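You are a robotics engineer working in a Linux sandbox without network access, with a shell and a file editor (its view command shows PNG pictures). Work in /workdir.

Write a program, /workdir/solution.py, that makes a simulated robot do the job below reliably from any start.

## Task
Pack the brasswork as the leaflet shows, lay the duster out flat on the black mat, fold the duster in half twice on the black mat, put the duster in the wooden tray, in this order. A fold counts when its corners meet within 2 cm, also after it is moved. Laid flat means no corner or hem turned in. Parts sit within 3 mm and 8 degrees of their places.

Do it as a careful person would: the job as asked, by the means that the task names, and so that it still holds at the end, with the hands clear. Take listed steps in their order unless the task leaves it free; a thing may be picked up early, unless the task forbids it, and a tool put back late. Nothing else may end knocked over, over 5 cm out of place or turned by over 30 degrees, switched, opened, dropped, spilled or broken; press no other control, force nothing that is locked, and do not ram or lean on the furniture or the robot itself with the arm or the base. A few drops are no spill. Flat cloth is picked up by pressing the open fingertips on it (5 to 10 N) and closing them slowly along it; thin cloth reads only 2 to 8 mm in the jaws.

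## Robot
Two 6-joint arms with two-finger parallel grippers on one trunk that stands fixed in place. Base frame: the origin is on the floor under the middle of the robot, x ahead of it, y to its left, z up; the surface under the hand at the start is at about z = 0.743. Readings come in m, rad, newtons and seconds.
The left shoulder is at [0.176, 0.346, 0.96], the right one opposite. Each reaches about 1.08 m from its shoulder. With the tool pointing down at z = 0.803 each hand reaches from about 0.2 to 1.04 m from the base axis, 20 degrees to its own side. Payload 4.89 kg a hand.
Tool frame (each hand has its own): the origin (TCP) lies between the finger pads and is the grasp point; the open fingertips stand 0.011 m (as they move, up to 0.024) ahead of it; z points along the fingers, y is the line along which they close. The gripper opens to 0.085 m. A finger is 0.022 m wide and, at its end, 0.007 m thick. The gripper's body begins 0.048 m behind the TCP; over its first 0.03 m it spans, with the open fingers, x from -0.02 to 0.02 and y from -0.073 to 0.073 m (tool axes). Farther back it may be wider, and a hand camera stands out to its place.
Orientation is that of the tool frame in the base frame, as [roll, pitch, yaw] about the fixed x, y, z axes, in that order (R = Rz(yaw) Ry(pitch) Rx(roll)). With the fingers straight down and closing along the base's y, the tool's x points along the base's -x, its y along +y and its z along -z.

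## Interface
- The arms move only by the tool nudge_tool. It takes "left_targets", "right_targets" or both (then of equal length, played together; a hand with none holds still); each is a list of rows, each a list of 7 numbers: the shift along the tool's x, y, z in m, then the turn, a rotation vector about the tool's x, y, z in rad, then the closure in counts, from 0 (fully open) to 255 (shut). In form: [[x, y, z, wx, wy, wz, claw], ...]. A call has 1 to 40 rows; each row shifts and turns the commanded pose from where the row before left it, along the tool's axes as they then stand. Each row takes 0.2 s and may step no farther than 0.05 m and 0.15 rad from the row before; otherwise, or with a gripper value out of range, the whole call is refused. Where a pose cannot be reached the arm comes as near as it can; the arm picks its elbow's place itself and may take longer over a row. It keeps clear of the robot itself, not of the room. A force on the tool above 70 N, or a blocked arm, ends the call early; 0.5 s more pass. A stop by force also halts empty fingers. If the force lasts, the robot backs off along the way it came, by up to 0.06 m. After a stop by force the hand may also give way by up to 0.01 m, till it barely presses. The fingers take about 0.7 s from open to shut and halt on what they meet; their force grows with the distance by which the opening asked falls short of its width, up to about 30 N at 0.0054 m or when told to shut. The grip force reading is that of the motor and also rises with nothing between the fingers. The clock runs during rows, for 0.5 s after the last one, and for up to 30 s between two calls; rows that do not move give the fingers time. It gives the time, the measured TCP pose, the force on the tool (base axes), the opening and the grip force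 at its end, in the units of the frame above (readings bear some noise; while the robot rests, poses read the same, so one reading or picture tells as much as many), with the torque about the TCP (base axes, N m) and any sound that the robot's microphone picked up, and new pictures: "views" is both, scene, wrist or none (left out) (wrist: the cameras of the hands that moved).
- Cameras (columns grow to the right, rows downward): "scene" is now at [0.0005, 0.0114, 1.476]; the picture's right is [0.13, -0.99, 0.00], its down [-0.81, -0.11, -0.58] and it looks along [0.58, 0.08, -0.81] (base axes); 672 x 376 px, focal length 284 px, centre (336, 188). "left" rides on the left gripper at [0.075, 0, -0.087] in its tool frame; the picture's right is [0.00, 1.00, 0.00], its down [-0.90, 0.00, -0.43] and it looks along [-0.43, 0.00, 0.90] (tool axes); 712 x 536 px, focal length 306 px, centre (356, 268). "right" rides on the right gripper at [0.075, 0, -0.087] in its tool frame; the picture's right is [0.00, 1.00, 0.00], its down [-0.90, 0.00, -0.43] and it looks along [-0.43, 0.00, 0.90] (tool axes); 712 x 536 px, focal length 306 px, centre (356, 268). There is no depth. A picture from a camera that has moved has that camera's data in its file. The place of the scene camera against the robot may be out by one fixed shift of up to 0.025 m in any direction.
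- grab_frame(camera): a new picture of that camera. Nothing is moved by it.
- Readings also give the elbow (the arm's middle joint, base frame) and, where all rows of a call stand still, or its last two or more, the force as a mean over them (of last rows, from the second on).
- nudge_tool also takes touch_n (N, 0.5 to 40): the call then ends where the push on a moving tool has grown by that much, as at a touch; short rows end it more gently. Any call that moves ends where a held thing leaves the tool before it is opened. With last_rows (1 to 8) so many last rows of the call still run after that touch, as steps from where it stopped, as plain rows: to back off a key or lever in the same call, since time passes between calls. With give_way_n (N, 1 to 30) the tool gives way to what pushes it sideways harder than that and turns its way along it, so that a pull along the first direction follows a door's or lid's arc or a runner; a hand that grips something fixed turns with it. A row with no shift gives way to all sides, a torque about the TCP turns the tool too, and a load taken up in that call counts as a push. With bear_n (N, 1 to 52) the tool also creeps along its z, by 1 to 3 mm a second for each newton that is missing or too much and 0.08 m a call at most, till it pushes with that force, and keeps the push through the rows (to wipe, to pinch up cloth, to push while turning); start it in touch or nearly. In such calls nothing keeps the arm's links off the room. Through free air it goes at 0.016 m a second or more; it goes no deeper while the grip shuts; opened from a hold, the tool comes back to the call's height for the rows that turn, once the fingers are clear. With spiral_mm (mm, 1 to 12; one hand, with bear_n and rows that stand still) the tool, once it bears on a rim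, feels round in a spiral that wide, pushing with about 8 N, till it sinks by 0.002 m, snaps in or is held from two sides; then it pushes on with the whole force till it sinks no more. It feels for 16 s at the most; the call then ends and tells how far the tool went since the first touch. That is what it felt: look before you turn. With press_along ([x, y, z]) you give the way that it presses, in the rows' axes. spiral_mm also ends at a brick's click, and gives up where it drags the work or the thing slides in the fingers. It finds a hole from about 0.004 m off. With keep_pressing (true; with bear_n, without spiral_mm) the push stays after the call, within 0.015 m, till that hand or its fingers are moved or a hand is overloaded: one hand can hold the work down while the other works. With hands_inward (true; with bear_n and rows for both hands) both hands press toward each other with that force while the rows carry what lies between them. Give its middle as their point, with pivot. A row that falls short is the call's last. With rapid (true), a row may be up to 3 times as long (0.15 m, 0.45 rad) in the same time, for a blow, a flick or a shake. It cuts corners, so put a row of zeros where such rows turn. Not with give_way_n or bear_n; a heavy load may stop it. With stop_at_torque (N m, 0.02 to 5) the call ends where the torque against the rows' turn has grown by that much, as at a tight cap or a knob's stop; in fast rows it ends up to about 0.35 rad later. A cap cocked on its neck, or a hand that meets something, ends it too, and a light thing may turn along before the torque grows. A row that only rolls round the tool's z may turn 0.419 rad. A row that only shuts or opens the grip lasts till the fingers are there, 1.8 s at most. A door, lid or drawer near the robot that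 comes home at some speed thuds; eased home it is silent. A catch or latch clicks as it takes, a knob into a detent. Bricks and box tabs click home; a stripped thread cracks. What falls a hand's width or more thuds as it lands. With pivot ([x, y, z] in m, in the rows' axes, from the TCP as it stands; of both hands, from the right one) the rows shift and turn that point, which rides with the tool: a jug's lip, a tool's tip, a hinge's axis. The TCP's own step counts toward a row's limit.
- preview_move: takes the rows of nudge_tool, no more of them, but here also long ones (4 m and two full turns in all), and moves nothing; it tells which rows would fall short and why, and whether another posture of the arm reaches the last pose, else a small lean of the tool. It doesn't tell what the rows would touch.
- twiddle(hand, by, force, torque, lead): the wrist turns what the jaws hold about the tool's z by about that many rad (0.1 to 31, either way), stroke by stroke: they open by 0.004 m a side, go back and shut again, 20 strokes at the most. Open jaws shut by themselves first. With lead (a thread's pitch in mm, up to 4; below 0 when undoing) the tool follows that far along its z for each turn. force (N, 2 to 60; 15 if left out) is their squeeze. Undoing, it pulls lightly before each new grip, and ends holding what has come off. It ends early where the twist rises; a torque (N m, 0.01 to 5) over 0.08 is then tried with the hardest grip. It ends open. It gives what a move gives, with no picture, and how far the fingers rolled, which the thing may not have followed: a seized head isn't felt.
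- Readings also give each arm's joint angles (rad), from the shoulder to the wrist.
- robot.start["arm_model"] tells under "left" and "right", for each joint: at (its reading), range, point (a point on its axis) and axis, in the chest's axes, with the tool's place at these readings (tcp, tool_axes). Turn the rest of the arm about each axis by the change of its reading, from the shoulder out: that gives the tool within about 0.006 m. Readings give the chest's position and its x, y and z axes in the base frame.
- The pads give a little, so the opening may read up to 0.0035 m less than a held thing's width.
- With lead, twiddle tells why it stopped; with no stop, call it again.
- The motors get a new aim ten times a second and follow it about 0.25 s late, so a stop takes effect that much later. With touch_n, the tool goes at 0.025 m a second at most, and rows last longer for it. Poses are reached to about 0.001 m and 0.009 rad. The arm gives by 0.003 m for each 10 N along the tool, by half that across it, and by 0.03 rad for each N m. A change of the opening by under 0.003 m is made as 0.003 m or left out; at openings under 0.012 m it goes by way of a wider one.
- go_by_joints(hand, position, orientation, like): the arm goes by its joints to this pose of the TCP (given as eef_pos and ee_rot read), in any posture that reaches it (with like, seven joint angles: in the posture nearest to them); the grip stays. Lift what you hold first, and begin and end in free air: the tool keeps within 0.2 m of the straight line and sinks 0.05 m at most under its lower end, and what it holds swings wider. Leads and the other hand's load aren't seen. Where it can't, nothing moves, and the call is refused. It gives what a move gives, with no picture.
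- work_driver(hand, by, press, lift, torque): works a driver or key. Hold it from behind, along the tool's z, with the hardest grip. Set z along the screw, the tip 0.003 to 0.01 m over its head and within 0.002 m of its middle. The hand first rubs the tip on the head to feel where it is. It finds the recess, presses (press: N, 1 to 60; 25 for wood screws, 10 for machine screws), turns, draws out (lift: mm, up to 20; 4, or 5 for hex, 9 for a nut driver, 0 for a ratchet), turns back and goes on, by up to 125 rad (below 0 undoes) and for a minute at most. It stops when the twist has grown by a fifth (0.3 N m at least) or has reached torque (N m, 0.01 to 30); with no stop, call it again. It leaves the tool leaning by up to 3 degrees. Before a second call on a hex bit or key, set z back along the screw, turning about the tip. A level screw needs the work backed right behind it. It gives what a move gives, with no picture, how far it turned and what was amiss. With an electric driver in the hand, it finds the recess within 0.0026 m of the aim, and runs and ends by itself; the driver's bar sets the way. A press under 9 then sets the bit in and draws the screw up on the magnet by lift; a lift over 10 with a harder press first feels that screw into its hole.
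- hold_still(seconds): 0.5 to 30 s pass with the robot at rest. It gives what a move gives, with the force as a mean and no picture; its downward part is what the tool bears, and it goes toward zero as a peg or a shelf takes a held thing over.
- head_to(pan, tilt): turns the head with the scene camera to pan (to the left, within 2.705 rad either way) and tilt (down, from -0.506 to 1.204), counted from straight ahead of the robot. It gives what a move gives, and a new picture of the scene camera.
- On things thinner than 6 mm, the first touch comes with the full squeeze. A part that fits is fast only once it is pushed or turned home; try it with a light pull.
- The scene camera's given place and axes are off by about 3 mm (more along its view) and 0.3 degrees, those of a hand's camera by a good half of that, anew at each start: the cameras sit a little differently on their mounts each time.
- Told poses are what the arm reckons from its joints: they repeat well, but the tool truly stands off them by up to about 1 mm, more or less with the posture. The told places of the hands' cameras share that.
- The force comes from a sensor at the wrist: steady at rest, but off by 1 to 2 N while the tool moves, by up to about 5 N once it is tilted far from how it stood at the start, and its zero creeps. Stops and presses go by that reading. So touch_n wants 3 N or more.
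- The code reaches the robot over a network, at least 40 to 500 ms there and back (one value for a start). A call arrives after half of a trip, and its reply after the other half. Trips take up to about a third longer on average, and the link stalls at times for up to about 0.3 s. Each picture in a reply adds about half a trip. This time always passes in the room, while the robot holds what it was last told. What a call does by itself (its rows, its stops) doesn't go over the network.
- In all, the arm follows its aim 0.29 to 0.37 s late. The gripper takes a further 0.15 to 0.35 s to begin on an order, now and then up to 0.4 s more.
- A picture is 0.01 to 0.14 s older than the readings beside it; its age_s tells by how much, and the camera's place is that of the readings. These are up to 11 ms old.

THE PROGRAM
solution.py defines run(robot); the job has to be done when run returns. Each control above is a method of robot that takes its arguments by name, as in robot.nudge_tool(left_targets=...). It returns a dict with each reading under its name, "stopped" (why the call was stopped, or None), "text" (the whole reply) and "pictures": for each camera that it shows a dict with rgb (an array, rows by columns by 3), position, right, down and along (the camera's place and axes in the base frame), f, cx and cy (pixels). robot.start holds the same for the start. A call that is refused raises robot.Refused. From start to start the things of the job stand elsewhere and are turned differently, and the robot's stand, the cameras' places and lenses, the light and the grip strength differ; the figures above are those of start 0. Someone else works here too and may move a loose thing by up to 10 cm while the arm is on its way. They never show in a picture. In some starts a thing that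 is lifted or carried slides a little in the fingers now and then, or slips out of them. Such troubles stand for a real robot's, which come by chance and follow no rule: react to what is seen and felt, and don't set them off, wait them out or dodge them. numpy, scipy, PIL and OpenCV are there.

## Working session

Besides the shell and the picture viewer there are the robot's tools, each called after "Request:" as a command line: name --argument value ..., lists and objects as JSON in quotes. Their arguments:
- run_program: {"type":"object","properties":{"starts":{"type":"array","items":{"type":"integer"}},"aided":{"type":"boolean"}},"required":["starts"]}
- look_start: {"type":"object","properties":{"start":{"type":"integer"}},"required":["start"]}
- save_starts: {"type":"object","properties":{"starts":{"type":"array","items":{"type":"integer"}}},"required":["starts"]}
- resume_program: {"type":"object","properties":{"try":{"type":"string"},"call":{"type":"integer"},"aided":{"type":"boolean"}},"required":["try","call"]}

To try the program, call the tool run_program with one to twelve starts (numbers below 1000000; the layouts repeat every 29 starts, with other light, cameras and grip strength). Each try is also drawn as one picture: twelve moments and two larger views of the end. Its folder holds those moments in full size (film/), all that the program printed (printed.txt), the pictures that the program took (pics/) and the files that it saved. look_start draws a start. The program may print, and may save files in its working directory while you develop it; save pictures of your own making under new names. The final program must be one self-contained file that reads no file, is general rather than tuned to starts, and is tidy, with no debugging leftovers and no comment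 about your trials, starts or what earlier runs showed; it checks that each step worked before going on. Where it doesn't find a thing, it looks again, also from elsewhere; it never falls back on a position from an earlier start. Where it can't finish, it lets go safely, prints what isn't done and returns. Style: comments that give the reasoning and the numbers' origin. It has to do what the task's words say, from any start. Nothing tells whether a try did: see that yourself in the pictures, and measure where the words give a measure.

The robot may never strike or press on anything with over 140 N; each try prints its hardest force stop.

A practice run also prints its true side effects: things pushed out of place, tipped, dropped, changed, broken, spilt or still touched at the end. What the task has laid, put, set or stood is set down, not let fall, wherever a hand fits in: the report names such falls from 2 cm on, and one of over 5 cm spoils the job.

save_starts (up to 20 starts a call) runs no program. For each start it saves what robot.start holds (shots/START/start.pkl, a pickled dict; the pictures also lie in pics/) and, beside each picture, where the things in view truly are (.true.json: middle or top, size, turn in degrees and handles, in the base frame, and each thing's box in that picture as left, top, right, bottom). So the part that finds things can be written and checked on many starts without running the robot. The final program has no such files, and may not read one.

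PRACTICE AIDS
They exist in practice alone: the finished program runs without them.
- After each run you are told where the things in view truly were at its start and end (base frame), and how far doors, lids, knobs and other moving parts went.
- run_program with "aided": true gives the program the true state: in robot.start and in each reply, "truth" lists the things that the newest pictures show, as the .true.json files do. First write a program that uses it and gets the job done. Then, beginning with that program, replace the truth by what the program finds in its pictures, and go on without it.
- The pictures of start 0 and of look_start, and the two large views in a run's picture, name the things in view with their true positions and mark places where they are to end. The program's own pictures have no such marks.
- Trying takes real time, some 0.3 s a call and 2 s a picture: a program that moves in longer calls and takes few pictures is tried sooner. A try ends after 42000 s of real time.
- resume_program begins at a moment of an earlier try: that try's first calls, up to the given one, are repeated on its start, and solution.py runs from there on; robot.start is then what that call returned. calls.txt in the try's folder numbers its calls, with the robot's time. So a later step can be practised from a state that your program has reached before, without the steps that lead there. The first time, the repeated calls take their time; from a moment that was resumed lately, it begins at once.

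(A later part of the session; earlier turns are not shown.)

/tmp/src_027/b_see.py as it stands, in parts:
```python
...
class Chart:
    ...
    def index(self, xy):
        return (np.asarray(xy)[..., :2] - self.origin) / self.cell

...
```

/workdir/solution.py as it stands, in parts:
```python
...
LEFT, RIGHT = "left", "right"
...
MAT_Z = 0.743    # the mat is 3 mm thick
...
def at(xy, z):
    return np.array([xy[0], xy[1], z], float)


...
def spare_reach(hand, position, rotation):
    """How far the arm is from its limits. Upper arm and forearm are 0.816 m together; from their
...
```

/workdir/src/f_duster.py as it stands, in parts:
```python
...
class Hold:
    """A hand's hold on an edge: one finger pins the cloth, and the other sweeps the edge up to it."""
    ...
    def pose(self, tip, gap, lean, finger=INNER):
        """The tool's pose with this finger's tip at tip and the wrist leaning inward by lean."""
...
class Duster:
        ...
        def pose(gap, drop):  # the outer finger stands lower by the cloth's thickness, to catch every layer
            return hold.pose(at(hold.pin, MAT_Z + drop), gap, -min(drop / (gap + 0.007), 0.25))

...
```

View /workdir/dev/m.png

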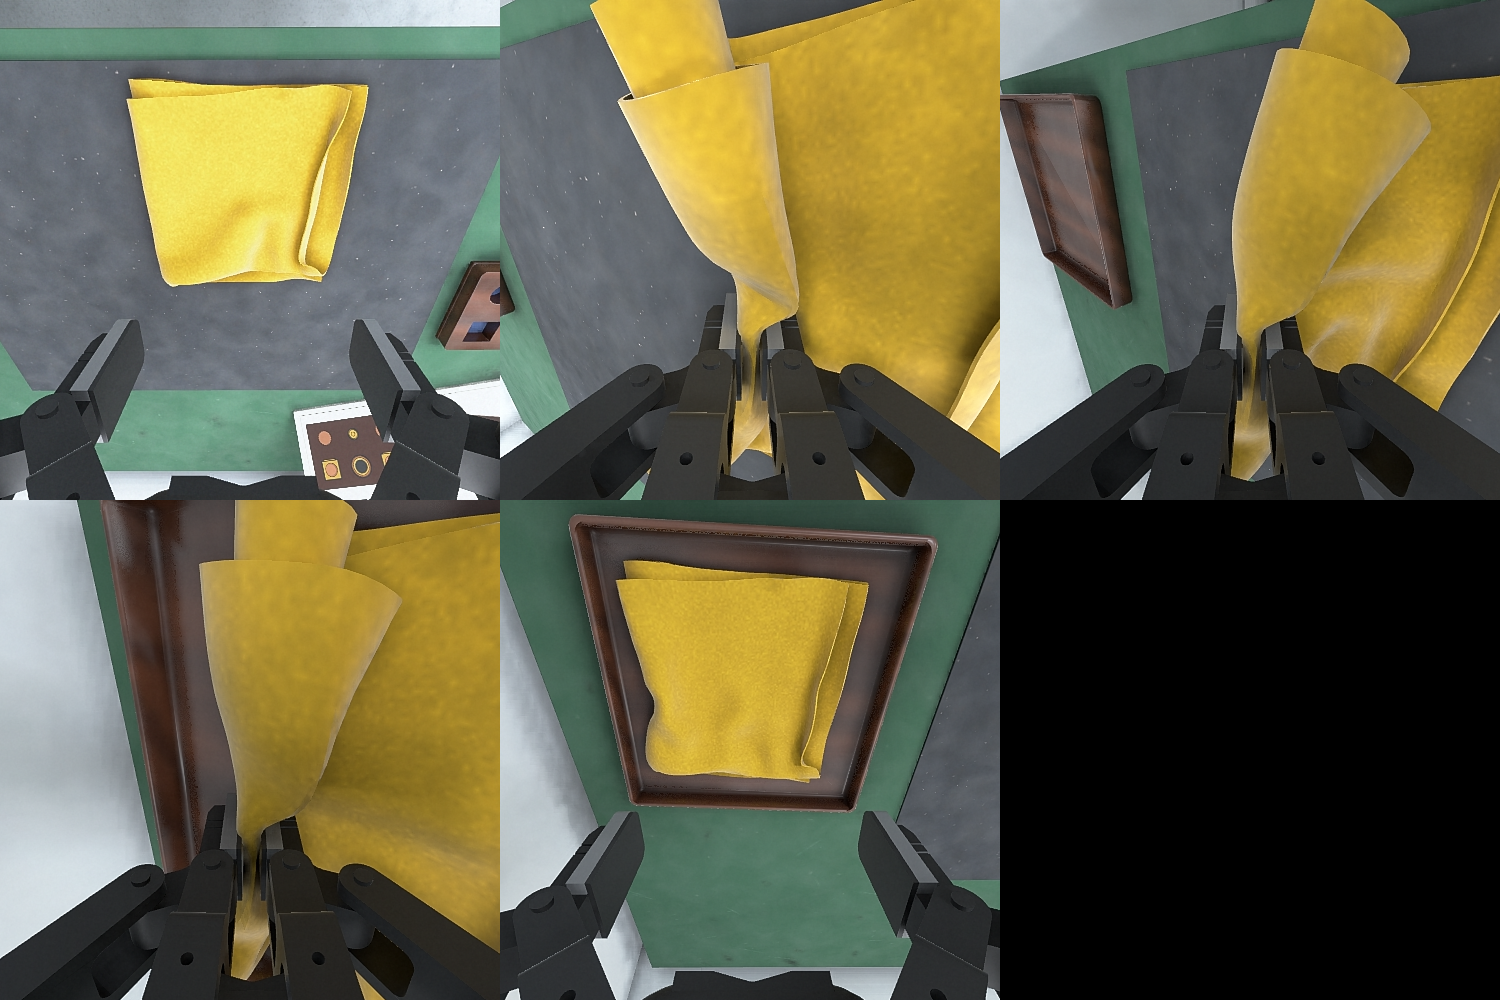

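```bash
cd /workdir; awk '/^FLAT/{f=1} /^FOLD1/{exit} f' runs/028_start229/log.txt | grep -v "preview\|grab_frame" | cut -c1-230; cat dev/f1.py; python dev/f1.py runs/02[78]_start* | cut -c1-250
```

```text
FLAT
  #62 nudge_tool  R[15] [ 0.664  -0.065   0.7692] F[-0.2, 0.4, 0.7] gap 0.0439 t=129.9
  #63 nudge_tool {'bear_n': 12, 'press_along': [3.469446951953614e-18, -0.03658448774001622, 0.999330563555824]} R[7] [ 0.6635 -0.0651  0.7655] F[-1.0, -1.1, 13.7] gap 0.0446 t=132.3
  #64 nudge_tool {'bear_n': 12, 'press_along': [0.0019999986666669346, -0.026589466270554217, 0.9996444369318425]} R[4] [ 0.6579 -0.0649  0.7673] F[10.1, 0.8, 13.3] gap 0.0277 t=134.2
  #65 nudge_tool {'bear_n': 12, 'press_along': [0.0, -0.0315873984364539, 0.9995009936263279]} R[3] [ 0.6485 -0.0647  0.768 ] F[9.5, 0.0, 10.7] gap 0.0137 t=135.8
  #66 nudge_tool  R[1] [ 0.6473 -0.0648  0.768 ] F[6.2, 0.5, 7.1] gap 0.0133 t=137.1
  #67 nudge_tool  R[8] [ 0.6428 -0.0646  0.7679] F[3.1, -0.2, 6.6] gap 0.0025 t=140.8
  #68 nudge_tool  R[2] [ 0.6427 -0.0646  0.7679] F[3.0, -0.9, 6.9] gap 0.0025 t=142.4
TAKE True 
  #69 nudge_tool  L[16] [0.6624 0.1759 0.7696] F[-0.4, 0.5, 0.8] gap 0.0443 t=146.7
  #70 nudge_tool {'bear_n': 12, 'press_along': [0.001999998666666933, 0.032586818296053505, 0.9994669075455541]} L[7] [0.6615 0.1748 0.7653] F[-1.5, 1.4, 11.8] gap 0.0454 t=149.1
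  #71 nudge_tool {'bear_n': 12, 'press_along': [-1.734723475976807e-18, 0.026589519449575393, 0.9996464362240486]} L[4] [0.6567 0.1751 0.7674] F[9.0, -0.9, 11.6] gap 0.0274 t=151.0
  #72 nudge_tool {'bear_n': 12, 'press_along': [-0.001999998666666933, 0.03658441457106512, 0.9993285648953628]} L[3] [0.647  0.1758 0.768 ] F[9.8, -0.7, 11.4] gap 0.0130 t=152.6
  #73 nudge_tool  L[1] [0.6457 0.1755 0.7682] F[6.8, -0.2, 7.8] gap 0.0122 t=153.9
  #74 nudge_tool  L[8] [0.6411 0.1756 0.7678] F[3.8, -2.0, 7.6] gap 0.0025 t=157.0
  #75 nudge_tool  L[2] [0.6411 0.1756 0.7678] F[3.6, -2.1, 7.7] gap 0.0025 t=158.4
TAKE True 
  #76 nudge_tool  L[6] [0.5635 0.1769 0.8317] F[-0.1, -0.2, 0.0] gap 0.0025 R[6] [ 0.5681 -0.0618  0.8313] F[-0.4, -0.2, -0.1] gap 0.0025 t=160.7
  #77 nudge_tool  L[9] [0.4465 0.1792 0.8575] F[-0.1, -0.3, 0.5] gap 0.0025 R[9] [ 0.4553 -0.0581  0.8575] F[0.0, 0.2, 0.4] gap 0.0025 t=163.6
  #78 nudge_tool  L[9] [0.3289 0.1805 0.7774] F[0.2, 0.3, 0.6] gap 0.0025 R[9] [ 0.3405 -0.053   0.7775] F[-0.2, 0.2, 0.9] gap 0.0025 t=166.4
  #79 nudge_tool  L[6] [0.3108 0.1816 0.7761] F[0.5, 0.3, 0.9] gap 0.0356 R[6] [ 0.3228 -0.0536  0.7763] F[0.6, 0.0, 0.3] gap 0.0353 t=168.7
  #80 nudge_tool  L[6] [0.2764 0.1808 0.7757] F[0.4, -0.5, 1.3] gap 0.0356 R[6] [ 0.2875 -0.0529  0.7748] F[0.1, -0.2, 0.1] gap 0.0353 t=171.0
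  #81 nudge_tool {'bear_n': 7} L[7] [0.276  0.1805 0.7702] F[-0.1, 0.1, 5.2] gap 0.0356 R[7] [ 0.2884 -0.0527  0.7701] F[0.4, -0.4, 8.2] gap 0.0356 t=173.4
  #82 nudge_tool  L[3] [0.2751 0.1808 0.8386] F[-0.1, 0.3, 0.3] gap 0.0356 R[3] [ 0.2876 -0.053   0.8375] F[-0.4, 0.5, 0.2] gap 0.0353 t=175.1
FOLD True 
  #84 nudge_tool  L[22] [ 0.3055 -0.123   0.8079] F[-0.5, 0.3, 0.3] gap 0.0853 R[22] [ 0.5008 -0.3411  0.9997] F[-0.2, 0.4, 0.5] gap 0.0353 t=181.6
TIPS 2 near [ 299. -130.] top [ 282. -133.] stack [ 282. -133.]
DUSTER close one v01 [291,245,744] [299,-130,745] [283,-133,745] [271,240,748] top 0.763 open 0.54 MISS 03:21 12:16
SLIDE {'r': ([0.4, -0.104], [0.416, -0.104])} (2,) {'force': 4, 'step': 0.005}
  #87 nudge_tool  L[20] [0.4997 0.4988 1.0021] F[-0.7, -0.4, 0.2] gap 0.0853 t=187.7
  #89 nudge_tool  R[24] [ 0.3999 -0.1052  0.781 ] F[-0.8, -0.3, -0.5] gap 0.0122 t=193.9
  #90 nudge_tool  R[4] [ 0.4009 -0.1052  0.7733] F[-0.1, -0.9, -0.5] gap 0.0122 t=195.8
  #91 nudge_tool {'bear_n': 4, 'press_along': [0.4349655341112302, 0.0032349875555923308, 0.9004412912515991]} R[3] [ 0.401  -0.1054  0.7715] F[-1.6, -0.7, 4.5] gap 0.0122 t=197.4
  #92 nudge_tool {'bear_n': 4, 'press_along': [0.4349655341112302, 0.0032349875555923308, 0.9004412912515991]} R[4] [ 0.4154 -0.1038  0.7711] F[-4.4, -0.3, 6.6] gap 0.0122 t=199.3
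  #93 nudge_tool  R[3] [ 0.4159 -0.1039  0.8383] F[-0.1, -0.5, -1.2] gap 0.0122 t=200.9
SLID True {'r': [0.36, -0.25, 0.9]}
  #95 nudge_tool  L[26] [ 0.3044 -0.1226  0.8095] F[-0.1, 0.6, 0.4] gap 0.0853 R[26] [ 0.5006 -0.3399  1.0007] F[-0.2, 0.2, 0.7] gap 0.0122 t=207.6
TIPS 2 near [ 299. -130.] top [ 296. -139.] stack [ 297. -138.]
DUSTER close one v02 [291,245,744] [302,-131,744] [297,-139,747] [272,237,748] top 0.76 open 0.53 MISS 03:21 12:10
CORNERS after the first fold 0.009354465487611255
  #98 nudge_tool  L[20] [0.4991 0.5    0.9997] F[-0.2, -0.1, 0.7] gap 0.0853 R[20] [0.2988 0.238  0.8081] F[-0.5, 0.1, 1.0] gap 0.0853 t=214.9
TIPS 2 near [291. 244.] top [272. 234.] stack [273. 234.]
DUSTER close c3 v03 [291,245,744] [302,-131,744] [297,-139,747] [272,237,748] top 0.76 open 0.53 MISS 03:21 12:10
SLIDE {'l': ([0.391, 0.207], [0.416, 0.207])} (2,) {'force': 4, 'step': 0.005}
  #101 nudge_tool  R[19] [ 0.5012 -0.3407  0.9998] F[-0.8, 0.2, 0.3] gap 0.0853 t=220.8
  #103 nudge_tool  L[22] [0.3902 0.2072 0.7815] F[-0.7, -0.5, 1.7] gap 0.0119 t=226.7
  #104 nudge_tool  L[5] [0.3927 0.2075 0.7733] F[-0.4, -0.2, 1.4] gap 0.0119 t=228.7
  #105 nudge_tool {'bear_n': 4, 'press_along': [0.43496553411123023, 0.0005336531763883434, 0.900446944216937]} L[3] [0.3923 0.2076 0.7723] F[-0.3, -0.2, 1.2] gap 0.0119 t=230.4
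  #106 nudge_tool {'bear_n': 4, 'press_along': [0.43496553411123023, 0.0005336531763883434, 0.900446944216937]} L[5] [0.4166 0.2064 0.7713] F[-1.5, 0.1, 3.9] gap 0.0119 t=232.4
  #107 nudge_tool  L[3] [0.4165 0.2065 0.8396] F[-0.7, -0.4, 0.7] gap 0.0119 t=234.1
SLID True {'l': [0.29, 0.32, 0.9]}
  #109 nudge_tool  L[24] [0.5003 0.5005 0.9986] F[-0.6, 0.3, 1.1] gap 0.0119 R[24] [0.298  0.2369 0.8079] F[0.0, -0.2, 1.1] gap 0.0853 t=240.4
TIPS 2 near [291. 244.] top [297. 245.] stack [292. 243.]
DUSTER close c3 v04 [291,245,744] [302,-131,745] [295,-136,747] [294,242,746] top 0.762 open 0.52 MISS 03:5 12:9
CORNERS after the first fold 0.005765843246018259
  #112 nudge_tool  L[19] [0.3465 0.0545 1.0137] F[0.1, 0.5, 0.5] gap 0.0853 R[19] [ 0.4971 -0.3403  1.0028] F[-0.3, 0.3, 0.8] gap 0.0853 t=247.3
SEE v05 [290,245] [296,-138] [488,-147] [476,246] area 0.505 yaw 0.01
DUSTER  [291,245,744] [302,-131,745] [295,-136,747] [294,242,746] top 0.762 open 0.52 MISS 03:5 12:9
import sys,re,numpy as np
g=lambda l:np.array([eval(x) for x in re.findall(r'\[[-\d,]+\]',l)])
f=lambda v:'('+','.join('%d'%x for x in v)+')'
for D in sys.argv[1:]:
    L=open(D+'/log.txt').read().split('\n'); i=L.index('FLAT'); j=L.index('FOLD1')
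    flat=g([l for l in L[:i] if l.startswith('DUSTER')][-1])
    out=[]
    for l in L[i:j]:
        if l.startswith('DUSTER close'):
            C=g(l); out.append(l.split()[2]+f(C[2]-C[1])+f(C[3]-C[0]))
        if l.startswith('SLIDE'): out.append('drag')
    print(D[9:],'flat far edge',f((flat[2]-flat[3])[:2]),'near',f((flat[1]-flat[0])[:2]),'|',' '.join(out))
start175 flat far edge (8,-382) near (10,-380) | one(-10,10,0)(14,3,2) drag one(-2,3,0)(14,2,3) c3(-2,3,0)(14,2,3) drag c3(-4,2,1)(3,-2,2)
start176 flat far edge (8,-382) near (3,-381) | one(-2,8,1)(8,1,3) c3(-2,8,1)(8,1,3) drag c3(-3,7,1)(2,-2,3)
start178 flat far edge (10,-383) near (8,-379) | one(-5,9,1)(9,3,2) c3(-5,9,1)(9,3,2) drag c3(-6,8,1)(4,1,2)
start180 flat far edge (5,-379) near (1,-378) | one(1,7,2)(10,-1,2) c3(1,7,2)(10,-1,2) drag c3(0,5,2)(2,-4,9)
start181 flat far edge (10,-382) near (5,-381) | one(-2,11,2)(13,0,3) c3(-2,11,2)(13,0,3) drag c3(-2,7,2)(3,-2,4)
start182 flat far edge (9,-380) near (6,-381) | one(-11,13,1)(11,5,3) drag one(-4,8,1)(11,4,4) c3(-4,8,1)(11,4,4) drag c3(-4,7,1)(6,3,4)
start183 flat far edge (8,-382) near (6,-379) | one(-7,9,2)(12,4,3) c3(-7,9,2)(12,4,3) drag c3(-7,8,1)(8,2,3) drag c3(-7,8,1)(7,2,4)
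start184 flat far edge (6,-383) near (-1,-382) | one(-3,10,1)(14,1,3) c3(-3,10,1)(14,1,3) drag c3(-3,8,1)(5,-1,3)
start186 flat far edge (10,-382) near (7,-381) | one(-6,9,2)(10,2,3) c3(-6,9,2)(10,2,3) drag c3(-6,8,1)(4,-1,3)
start187 flat far edge (9,-383) near (3,-382) | one(-6,13,2)(15,3,4) c3(-6,13,2)(15,3,4) drag c3(-6,9,2)(6,0,4)
start197 flat far edge (9,-382) near (6,-379) | one(-9,10,2)(11,-1,4) drag one(-2,4,1)(11,-1,4) c3(-2,4,1)(11,-1,4) drag c3(-3,3,1)(5,-3,4)
start198 flat far edge (10,-383) near (7,-381) | one(-11,9,5)(5,0,7) c3(-11,9,5)(5,0,7) drag c3(-11,8,4)(-1,-2,5)
start203 flat far edge (6,-382) near (10,-378) | one(-7,11,2)(15,0,2) c3(-7,11,2)(15,0,2) drag c3(-8,7,2)(0,-3,3)
start206 flat far edge (7,-381) near (5,-382) | one(-5,10,2)(15,3,4) c3(-5,10,2)(15,3,4) drag c3(-6,6,1)(3,0,4)
start208 flat far edge (6,-382) near (9,-379) | one(-5,8,2)(13,0,3) c3(-5,8,2)(13,0,3) drag c3(-6,3,1)(3,-3,7)
start214 flat far edge (14,-381) near (8,-381) | one(-6,11,1)(14,2,2) c3(-6,11,1)(14,2,2) drag c3(-7,6,0)(0,-2,2)
start217 flat far edge (7,-382) near (8,-380) | one(-5,9,3)(12,2,3) c3(-5,9,3)(12,2,3) drag c3(-7,5,2)(-2,-3,3)
start218 flat far edge (13,-382) near (9,-382) | one(-13,14,1)(13,7,3) c3(-13,14,1)(13,7,3) drag c3(-15,10,1)(3,5,4)
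start219 flat far edge (10,-383) near (12,-379) | one(-7,10,2)(13,1,3) c3(-7,10,2)(13,1,3) drag c3(-8,6,1)(3,-1,3)
start220 flat far edge (10,-382) near (8,-381) | one(-4,9,2)(13,0,2) c3(-4,9,2)(13,0,2) drag c3(-5,5,1)(3,-3,5)
start222 flat far edge (8,-382) near (2,-382) | one(-2,8,1)(9,-1,3) c3(-2,8,1)(9,-1,3)
start224 flat far edge (10,-382) near (7,-381) | one(0,8,2)(9,-2,2) c3(0,8,2)(9,-2,2) drag c3(0,6,2)(0,-5,3)
start229 flat far edge (6,-381) near (10,-374) | one(-16,-3,0)(-20,-5,4) drag one(-5,-8,3)(-19,-8,4) c3(-5,-8,3)(-19,-8,4) drag c3(-7,-5,2)(3,-3,2)
start231 flat far edge (13,-382) near (7,-380) | one(0,8,2)(10,0,3) c3(0,8,2)(10,0,3) drag c3(-1,6,2)(4,-2,3)
```

```bash
cd /workdir; python - <<'E'
from PIL import Image, ImageDraw
import pickle,glob,re
W=Image.new('RGB',(1600,1080))
for i,D in enumerate(sorted(glob.glob('/workdir/runs/028_start*'))):
    L=open(D+'/log.txt').read(); L=L[L.index('\nFOLD1'):]
    v=re.findall(r'SEE (v\d+)',L[:L.index('\nFOLD2')])[-1]
    im=Image.fromarray(pickle.load(open('%s/%s.pkl'%(D,v),'rb'))['pic']['rgb']).crop((156,0,556,360)); ImageDraw.Draw(im).text((5,5),D[-3:],fill='white'); W.paste(im,(i%4*400,i//4*360))
W.save('/workdir/dev/m.png')
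E
```

```text
(no output)
```

View /workdir/dev/m.png

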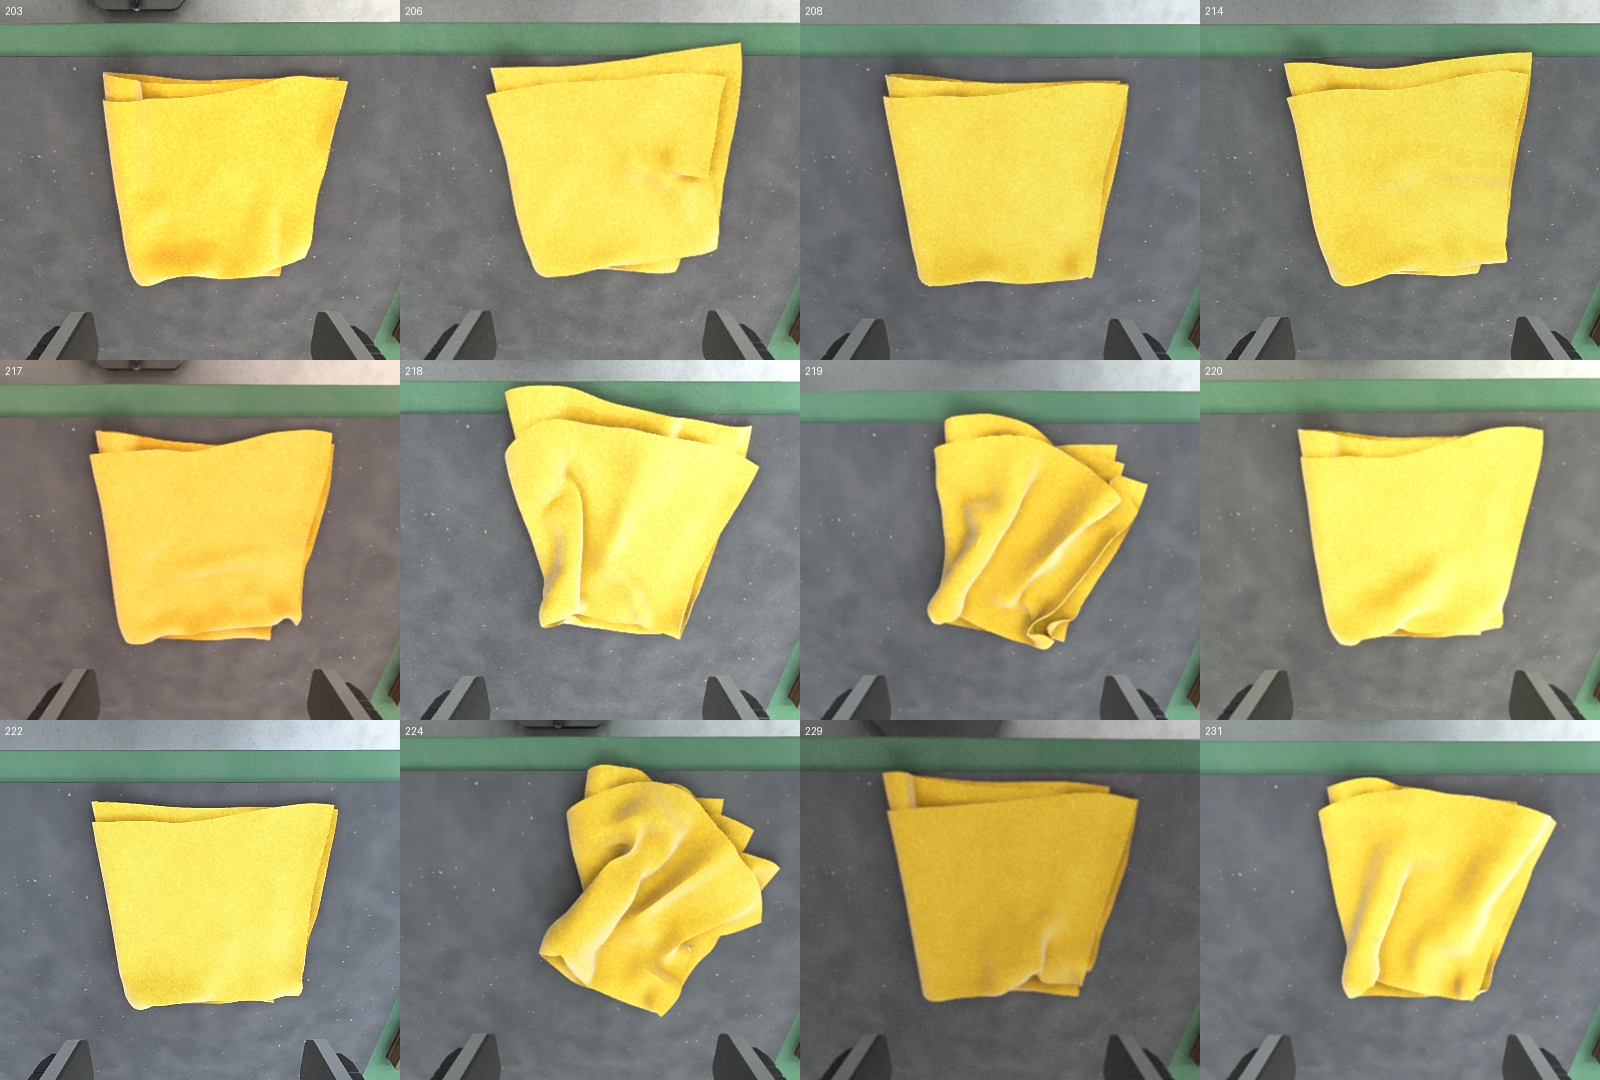

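```bash
cd /workdir; cp -r src /tmp/src_028; dev/build.sh >/dev/null; python - <<'E'
from solution import *
for mx,my in ((0.685,0.1),(0.685,0.05),(0.635,0.1),(0.485,0.1),(0.485,0.0)):
    pin=np.array([mx-0.1,my-0.04+0.065+0.02]); inward=np.array([0,1.]); h=Hold(RIGHT,pin,inward,0.0)
    print(mx,my,[round(spare_reach(RIGHT,*h.pose(at(pin+0.012*inward,MAT_Z+0.016),0.0,l)),3) for l in (0,0.3,0.5,0.6,0.7)],[round(spare_reach(RIGHT,*h.pose(at(pin-0.085*inward,MAT_Z+0.085),0.0,l)),3) for l in (0.5,0.7,0.9)],
     round(spare_reach(RIGHT,*h.pose(at([mx-0.09,my-0.5],0.765),0.0,0.7)),3),round(spare_reach(RIGHT,*h.pose(at([mx-0.09,my-0.5],0.765),0.0,0.0)),3))
E
grep -h "^LOCATE black" runs/02[78]*/log.txt | cut -c18-34 | sort | uniq | tr '\n' ' '; sed -n 236,250p src/f_duster.py; cat src/d_brass.py
```

```text
0.685 0.1 [np.float64(0.144), np.float64(0.081), np.float64(0.038), np.float64(0.016), np.float64(-0.005)] [np.float64(0.106), np.float64(0.067), np.float64(0.029)] 0.283 0.25
0.685 0.05 [np.float64(0.181), np.float64(0.12), np.float64(0.078), np.float64(0.058), np.float64(0.037)] [np.float64(0.144), np.float64(0.107), np.float64(0.071)] 0.268 0.251
0.635 0.1 [np.float64(0.177), np.float64(0.111), np.float64(0.066), np.float64(0.044), np.float64(0.022)] [np.float64(0.136), np.float64(0.096), np.float64(0.057)] 0.237 0.2
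0.485 0.1 [np.float64(0.264), np.float64(0.189), np.float64(0.139), np.float64(0.114), np.float64(0.09)] [np.float64(0.215), np.float64(0.17), np.float64(0.128)] 0.101 0.051
0.485 0.0 [np.float64(0.292), np.float64(0.278), np.float64(0.23), np.float64(0.207), np.float64(0.183)] [np.float64(0.303), np.float64(0.261), np.float64(0.22)] 0.062 0.059
[ 0.5849 -0.0003  [ 0.5853 -0.0006  [ 0.5854 -0.0008  [ 0.5861 -0.0003  [ 0.6362 -0.0017  [0.4854 0.0997 0. [0.4858 0.0995 0. [0.5346 0.0509 0. [0.5346 0.0994 0. [0.5355 0.1007 0. [0.5362 0.0998 0. [0.5363 0.1011 0. [0.5846 0.101  0. [0.585  0.0489 0. [0.586  0.0993 0. [0.5863 0.1    0. [0.6347 0.0514 0. [0.6352 0.1035 0. [0.636  0.0489 0. [0.6361 0.1004 0. [0.6364 0.0501 0. [0.6372 0.0488 0. [0.6831 0.0489 0. [0.6861 0.1009 0.         for count in (2, 1):
            for share, hands, _ in [plan for plan in plans if len(plan[1]) == count][:41:8]:
                stops = np.linspace(0, 40 * share, 4).round().astype(int)
                if self.slide({hand: own[3][stops] for hand, own in hands.items()}):
                    return way(outline.centre)[stops[-1]]
        # No finger gets at the first corner. Drawn along its other diagonal, the duster lets it trail
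        # out; drawn from nearer the edge's middle, it also turns toward square.
        shift = (0.07 + max(beyond(self.mat, MAT_HALF, start), 0) / 2) * unit(end - outline.centre)
        wanted = SIDE * np.clip(0.8 - outline.yaw, 0.5, 0.8)
        for _, _, spot in sorted(spots[1::2], key=lambda spot: abs(spot[0] - wanted)):
            track = spot + np.outer(shares, shift)
            if free(RIGHT, track).all() and self.slide({RIGHT: track[::20]}):
                return outline.centre + shift
        raise Trouble("the duster lies where the hands can't draw it")



# ----------------------------------------------------------------------- packing the brasswork

CLEAR_Z = 0.865  # with the TCP this high the fingertips pass over every part, loose or packed
SURVEY_Z = 1.09  # from here one picture takes in the block and the parts, and the hand clears the leaflet
LOOKOUTS = [(0.55, 0.50), (0.68, 0.45), (0.45, 0.55), (0.60, 0.25), (0.60, 0.70), (0.60, 0.05)]
# From the block's middle; glare and what the fingers hide change from one to the next.
SURVEYS = [(0.0, 0.06), (0.08, 0.10), (-0.07, -0.02), (-0.04, -0.25), (-0.07, 0.18), (0.13, -0.08), (0.0, -0.45)]
# A fallen part is taken with the hand tipped forward by this much, and raised by tipping the hand
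# back through a quarter turn: at both ends the gripper's body and its camera clear the bench.
TUMBLE_PITCH = 0.55


def cloud(things):
    """Points on the things' edges, under a centimetre apart."""
    clouds = [np.zeros((0, 3))]
    for thing in things:
        for (_, points, _, _), across in product(thing.kind.pieces, (False, True)):
            ends = np.roll(points, len(points) // 2 if across else 1, 0)
            lines = np.linspace(points, ends, int(thing.kind.radius / 0.004) + 2)
            clouds.append(thing.foot + thing.rotation.apply(lines.reshape(-1, 3)))
    return np.vstack(clouds)


def room(position, rotation, gap, points):
    """The least distance from the hand, coming in along its fingers, to these points."""
    x, y, z = rotation.inv().apply(points - position).T
    tip = tip_length(gap)
    # (x from, x to, |y| from, |y| to, foremost z) of the pads, the knuckles, the body and the camera.
    boxes = [(-0.011, 0.011, gap / 2, gap / 2 + 0.013, tip), (-0.02, 0.02, -1, gap / 2 + 0.035, tip - 0.032),
             (-0.04, 0.04, -1, 0.073, -0.07), (0.0, 0.105, -1, 0.04, -0.06)]
    return min(np.max([back - x, x - front, near - abs(y), abs(y) - far, z - end], axis=0).min()
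               for back, front, near, far, end in boxes)


@dataclass
class Grasp:
    position: np.ndarray
    yaw: float
    pitch: float
    width: float
    skew: float  # of the hand against a lying part's way from head to foot
    merit: float = 0.0

    @property
    def rotation(self):
        return down(self.yaw, self.pitch)

    @property
    def gap(self):
        return min(self.width + 0.014, FULL_GAP)

    def before(self, z):
        """The pose at this height on the way in along the fingers."""
        pointing = self.rotation.apply(UP)
        return self.position + pointing * (z - self.position[2]) / pointing[2], self.rotation

    def like(self, other):
        return (np.linalg.norm(self.position - other.position) < 0.01
                and (self.rotation.inv() * other.rotation).magnitude() < 0.35)


class Packer:
    """The left hand puts the six parts into the block, in the leaflet's order."""

    def __init__(self, arms):
        self.arms = arms
        self.block = None
        self.mat = None
        self.bias = (0, (0, 0, 0))  # the shift and turn from the block as view_block sees it to the true one
        self.loose = []
        self.tried = set()   # the leaflet's steps whose parts were brought to their sockets
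        self.filled = set()  # and those whose parts were last seen in them
        self.failed = []     # grasps that didn't work

    def packed(self, block=None):
        return [seat(block or self.block, index) for index in sorted(self.filled)]

    def obstacles(self):
        return cloud([self.block, *self.packed(), *self.loose])

    def failures(self, part):
        return sum(np.linalg.norm((grasp.position - part.middle)[:2]) < 0.04 for grasp in self.failed)

    def pack(self, mat):
        self.mat = mat
        for index in 2 * list(range(len(PACKING))):  # the second round is for what is then still missing
            for _ in range(8):
                part = None if index in self.filled else self.choose(PACKING[index][0])
                if part is None:
                    break
                self.bring(part, index)

    def missing(self):
        return [kind.name for index, (kind, _, _) in enumerate(PACKING) if index not in self.filled]

    def bring(self, part, index):
        """One try at this part: into its socket if it stands, else onto the mat and nearer to standing."""
        part, grasp = self.approach(part)
        if grasp is None:
            return
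        held = self.take(part, grasp)
        inserting = held is not None and part.posture == UPRIGHT and part.kind is PACKING[index][0] and part.believable
        if inserting and self.insert(held, index):
            self.let_go(grasp.width + 0.010)
        elif held is None or not self.set_aside(held, grasp):
            self.let_go(grasp.gap)
            self.loose = []  # it has fallen or isn't where it seemed, and others may have been moved
        if inserting:
            self.tried.add(index)
            self.inspect(self.filled | {index})

    # Looking

    def look_from(self, position, rotation):
        self.arms.claw[LEFT] = 0
        self.arms.travel(LEFT, position, rotation, CLEAR_Z, rest=2)
        return self.arms.look(LEFT)

    def locate_block(self):
        for xy in LOOKOUTS:
            block = find_block(self.look_from(at(xy, SURVEY_Z), down(0, -0.25)))
            if block is not None:
                self.block = block
                return
        raise Trouble("the carrying block is not to be seen")

    def refit_block(self, view, depth=False):
        """The block near its known place in this picture; with depth, also along the line of sight."""
        steps = np.vstack([LEVEL, unit(self.block.middle - view.eye)]) if depth else LEVEL
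        matcher = Matcher(view, evidence(view), self.block, 0.012, 2)
        return matcher.fit(self.block, 0.002 * steps, [0.01 * UP], carried=self.packed)[1]

    def calibrate(self):
        """Finds the block, and how the camera is off on its mount. The sockets leave a millimetre of play,
        the camera may be out by two; but its error turns with the wrist, and the block stays where it is."""
        for middle in (0.0, 0.4, -0.4):
            self.locate_block()
            sums, blocks = [], []
            for yaw in middle + np.array([-1.5, 0.0, 1.5]):
                # With the TCP 45 mm past the block's middle, no finger hides a socket.
                view = self.look_from(at(self.block.foot[:2] + 0.045 * toward(yaw), 0.875), down(yaw))
                blocks.append(self.refit_block(view, depth=True))
                sums.append(np.c_[np.eye(3)[:, :2], -self.arms.rotation(LEFT).as_matrix()])
            sums, seen = np.vstack(sums), np.hstack([block.foot - BENCH_Z * UP for block in blocks])
            answer = np.linalg.lstsq(sums, seen, rcond=None)[0]
            if np.abs(sums @ answer - seen).max() < 0.0015 and min(block.match for block in blocks) > 0.7:
                self.arms.camera_error[LEFT] = answer[2:]
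                self.block = Thing(BLOCK, at(answer, BENCH_Z), Rotation.concatenate([b.rotation for b in blocks]).mean())
                _, seen = self.view_block()
                if np.linalg.norm(self.block.foot - seen.foot) < 0.002:
                    self.bias = (self.block.foot - seen.foot, UP * wrap(self.block.yaw - seen.yaw))
                return
        # Without it, the hand has to feel for the sockets more often.

    def remember(self, parts):
        self.loose = [old for old in self.loose if all(np.linalg.norm(old.middle - new.middle) > 0.02 for new in parts)]
        self.loose += parts

    def choose(self, kind):
        """The loose part of this kind that is easiest to take, or None; but first what has fallen on the block.
        Before the hand goes down among the parts it looks for all of them, so as to keep clear of each."""
        for looks, offset in enumerate(SURVEYS + [None]):
            choice = ([part for part in self.loose if part.on_block and self.failures(part) < 6]
                      or [part for part in self.loose if part.kind is kind])
            if offset is None or (choice and (looks >= 3 or len(self.loose) + len(self.filled) >= len(PACKING))):
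                return max(choice, key=lambda part: max((g.merit for g in self.grasps(part)), default=-1), default=None)
            view = self.look_from(at(self.block.foot[:2] + offset, SURVEY_Z), down(0, -0.25))
            self.remember(find_parts(view, self.block, self.mat, self.packed()))

    def view_block(self, side=0.0):
        """A picture of the block, and the block in it. The camera looks at the lenses over the round row,
        and no finger is in its way."""
        for _ in range(2):
            view = self.look_from(at(self.block.foot, 0.90), down(self.block.yaw + side, 0.15))
            block = self.refit_block(view)
            if block.match > 0.7:
                break
            self.locate_block()
        return view, block

    def inspect(self, expected):
        """Sees which parts sit in their sockets; one that is missed is looked for from two more sides."""
        seated = set()
        for side in (0.0, 0.5, -0.5):
            view, block = self.view_block(side)
            layers = evidence(view, block)
            seated |= {index for index in self.tried - seated if sits(view, layers, block, index)}
            if side == 0.0:  # a part that feels for its socket may shift the block
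                self.filled = seated
                self.block = self.refit_block(view).moved(*self.bias)
            if seated >= expected:
                break
        self.filled = seated

    # Picking

    def grasps(self, part):
        """The ways to take this part that are within reach, the best first."""
        kind = part.kind
        pitches = [0.0, -0.15, 0.15, -0.3, 0.3] + [TUMBLE_PITCH] * (part.posture != UPRIGHT)
        if part.posture == LYING:
            # Taken this far from its foot, it stands on the mat before the tipped fingers touch that.
            spot = part.foot + max(0.022, kind.height - 0.036) * part.axis
            ways = [(bearing(-part.axis) + skew, skew, *((part.middle, kind.height) if lengthwise else (spot, kind.width)))
                    for skew, lengthwise in ((0, False), (np.pi, False), (np.pi / 2, True), (-np.pi / 2, True))]
        elif kind is LAMP:  # by its plain sides, the lens toward the camera
            ways = [(part.yaw + np.pi, 0, part.foot, kind.width)]
        else:
            ways = [(yaw, 0, part.foot, kind.width) for yaw in np.radians(np.arange(-165, 166, 15))]
        tips = part.ground + (0.002 if part.posture == LYING else kind.tips)
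        points = cloud([self.block, *self.packed(), *(other for other in self.loose if other is not part)])
        points = points[np.linalg.norm(points - part.middle, axis=1) < np.linalg.norm(points - part.middle, axis=1).min() + 0.17]
        grasps = []
        for (yaw, skew, spot, width), pitch in product(ways, pitches):
            yaw = reachable_yaw(LEFT, spot, yaw)
            rotation = down(yaw, pitch)
            grasp = Grasp(at(spot, tips + 0.01), yaw, pitch, width, skew)
            grasp.position, _ = grasp.before(tips - fingertip(rotation, width, 0)[2])
            if spare_reach(LEFT, grasp.position, rotation) < 0.005 or (pitch == TUMBLE_PITCH and skew):
                continue
            free = room(grasp.position, rotation, grasp.gap, points)
            wrist = grasp.position - 0.242 * rotation.apply(UP)
            plainness = -0.002 * abs(wrap(yaw - self.block.yaw)) - 0.01 * abs(pitch)
            if part.posture != UPRIGHT:
                plainness = plainness / 4 - 0.008 * (pitch != TUMBLE_PITCH) - 0.008 * (width > kind.width)
            grasp.merit = (min(free, 0.012) + 4 * min(free - 0.003, 0) + plainness - 0.01 * sum(map(grasp.like, self.failed))
                           - 0.5 * max(wrist[0] - self.mat.foot[0] - 0.16, 0))  # the leaflet stands behind the mat
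            grasps.append(grasp)
        return sorted(grasps, key=lambda grasp: -grasp.merit)

    def plan(self, part):
        for grasp in self.grasps(part)[:12]:
            over = grasp.before(CLEAR_Z + 0.01)
            if self.arms.can({LEFT: [(at(self.arms.position(LEFT), over[0][2]), None), over, (grasp.position, None)]}):
                return grasp
        return None

    def approach(self, part):
        """Stands the hand before the part and measures it from there, till the plan no longer changes.
        Returns the part and its grasp; no grasp where it isn't what it seemed."""
        grasp = self.plan(part)
        for _ in range(3):
            if grasp is None:
                self.failed += self.grasps(part)[:1]
                break
            self.arms.claw[LEFT] = closure(grasp.gap)
            self.arms.travel(LEFT, *grasp.before(part.ground + 0.11), CLEAR_Z, rest=2)
            view = self.arms.look(LEFT)
            layers = discount(view, evidence(view, self.block), self.packed())
            seen = explain(view, layers, view.project(part.middle), self.block, self.mat)
            # A part that leans on something fits no shape well; after two looks it is taken as it seems.
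            accepted = (seen.believable and seen.kind is part.kind) or (seen.match > 0 and self.failures(part) >= 2)
            self.loose.remove(part)
            self.remember([seen] if accepted or seen.believable else [])
            if not accepted:
                self.failed.append(grasp)  # so that the next look is from another side
                return part, None
            part, last, grasp = seen, grasp, self.plan(seen)
            if grasp is not None and grasp.like(last):
                break
        return part, grasp

    def take(self, part, grasp):
        """Grips the part; returns it in the tool's frame, or None if that failed."""
        arms = self.arms
        arms.claw[LEFT] = closure(grasp.gap)
        arms.move({LEFT: [grasp.before(part.ground + 0.11), grasp.before(cloud([part])[:, 2].max() + 0.032)]})
        touched = arms.go(LEFT, grasp.position, grasp.rotation, step=0.01, rest=1, touch_n=8)
        if np.linalg.norm(arms.position(LEFT) - grasp.position) < (0.012 if part.posture == LYING else 0.004):
            if touched:  # what a lying part rests on
                arms.shift({LEFT: 0.002 * UP})
            arms.grip([LEFT], grasp.width - 0.003, rows=3)
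            # The pads give by about a millimetre. A fallen part may be held by its waist or its flange.
            if self.holding() and (part.posture != UPRIGHT or self.failures(part) >= 2
                                   or abs(arms.gap(LEFT) - grasp.width + 0.001) < 0.004):
                self.loose.remove(part)
                return self.in_tool(self.centred(part))
        self.failed.append(grasp)
        return None

    def holding(self):
        self.arms.grip([LEFT], 0.0)
        return self.arms.gap(LEFT) > 0.006

    def centred(self, part):
        """The part as the closing jaws have left it: midway between them and, if it stands, square to them."""
        rotation = self.arms.rotation(LEFT)
        across = rotation.apply([0, 1, 0])
        foot = part.foot - across * ((part.middle - self.arms.position(LEFT)) @ across)
        return Thing(part.kind, foot, spin(bearing(rotation.apply([1, 0, 0]))) if part.posture == UPRIGHT else part.rotation)

    def in_tool(self, part):
        back = self.arms.rotation(LEFT).inv()
        return Thing(part.kind, back.apply(part.foot - self.arms.position(LEFT)), back * part.rotation)

    def in_room(self, held):
        rotation = self.arms.rotation(LEFT)
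        return Thing(held.kind, self.arms.position(LEFT) + rotation.apply(held.foot), rotation * held.rotation)

    def let_go(self, gap):
        arms = self.arms
        arms.grip([LEFT], max(gap, arms.gap(LEFT) + 0.008), rows=2)
        back = arms.position(LEFT) - 0.05 * arms.rotation(LEFT).apply(UP)
        arms.move({LEFT: [(back, None), (at(back, max(back[2], CLEAR_Z)), None)]}, step=0.03)

    # Carrying

    def way_to(self, held, position, rotation):
        """The route to over this pose at the lowest level that clears everything near the straight way."""
        start, points = self.arms.position(LEFT), self.obstacles()
        own = cloud([self.in_room(held)]) - start
        way, offsets = (position - start)[:2], (points - start)[:, :2]
        passing = np.linalg.norm(offsets - np.outer(np.clip(offsets @ way / max(way @ way, 1e-9), 0, 1), way), axis=1)
        # (how far aside, how far under the TCP) the part, the fingers and the camera reach.
        reaches = [(np.linalg.norm(own[:, :2], axis=1).max() + 0.01, -own[:, 2].min()), (0.06, 0.026), (0.14, -0.01)]
        height = max(start[2] + 0.015, position[2],
                     *(points[passing < aside, 2].max(initial=0) + under + 0.012 for aside, under in reaches))
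        return [(at(start, height), None), (at(position, height), rotation)]

    def carry(self, route, step, **options):
        """Returns whether the part got there. It may slip from the jaws on the way."""
        return self.arms.move({LEFT: route}, step=step, **options) is None and self.arms.gap(LEFT) > 0.006

    def insert(self, held, index):
        """Lowers the held part into its socket; returns whether it went in."""
        arms = self.arms
        target = seat(self.block, index)
        rotation = target.rotation * held.rotation.inv()
        position = at(target.foot, BLOCK_TOP + 0.0025) - rotation.apply(held.foot)
        lift, over = self.way_to(held, position, rotation)
        if not (self.carry([lift], 0.025) and self.carry([over], 0.035, rest=1)
                and self.carry([(position + 0.01 * UP, rotation)], 0.02, rest=1)):
            return False
        # A pose is reached to a millimetre, which is all the play that there is; short moves do better.
        for _ in range(4):
            touched = arms.go(LEFT, position, rotation, step=0.004, rest=1, touch_n=5)
            if touched or np.linalg.norm((arms.position(LEFT) - position)[:2]) < 0.0003:
                break
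        if not touched:
            arms.go(LEFT, position - (SOCKET_DEPTH + 0.01) * UP, rotation, step=0.004, touch_n=5)
        # A part that has slid in the jaws touches early; 4 mm deep, the socket has it.
        depth = BLOCK_TOP - self.in_room(held).foot[2]
        if depth > 0.004 or not self.holding():
            return depth > 0.004
        # It is on the rim. Feeling for the socket, it may also sink by up to 8 mm as it tips in the jaws.
        arms.grip([LEFT], 0.0, rows=3, bear_n=8, spiral_mm=5, press_along=arms.downward(LEFT))
        return BLOCK_TOP - self.in_room(held).foot[2] > depth + 0.011

    def set_aside(self, held, grasp):
        """Sets the held part down on a free spot of the mat, where the hand has room to take it anew.
        Returns False, with the jaws still shut, if they have lost it."""
        arms = self.arms
        if not self.holding():
            return False
        points = self.obstacles()
        spots = [self.mat.foot[:2] + offset for offset in ([-0.02, 0.14], [0.05, 0.05], [-0.08, 0.04], [0.07, 0.19])]
        for xy, way in product(spots, (-np.pi / 2, -0.9, -2.1, np.pi / 2)):
            yaw = reachable_yaw(LEFT, xy, way + grasp.skew)
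            rotation = down(yaw, grasp.pitch - np.pi / 2 * (grasp.pitch == TUMBLE_PITCH))
            position = at(xy, MAT_Z + 0.01 - rotation.apply(cloud([held]))[:, 2].min())
            route = self.way_to(held, at(xy, MAT_Z + 0.07), down(yaw, grasp.pitch))
            route += [(route[-1][0], rotation), (position, rotation)]
            free = np.linalg.norm(points[:, :2] - xy, axis=1).min() > 0.06 and room(position, rotation, grasp.gap, points) > 0.01
            if free and arms.can({LEFT: route}):
                self.carry(route, 0.03, rest=1)
                break
        if not self.holding():
            return False
        lowest = cloud([self.in_room(held)])[:, 2].min()
        arms.shift({LEFT: (BENCH_Z - 0.005 - lowest) * UP}, step=0.003, touch_n=5)
        self.remember([self.in_room(held)])
        self.let_go(arms.gap(LEFT) + 0.024)
        return True
```

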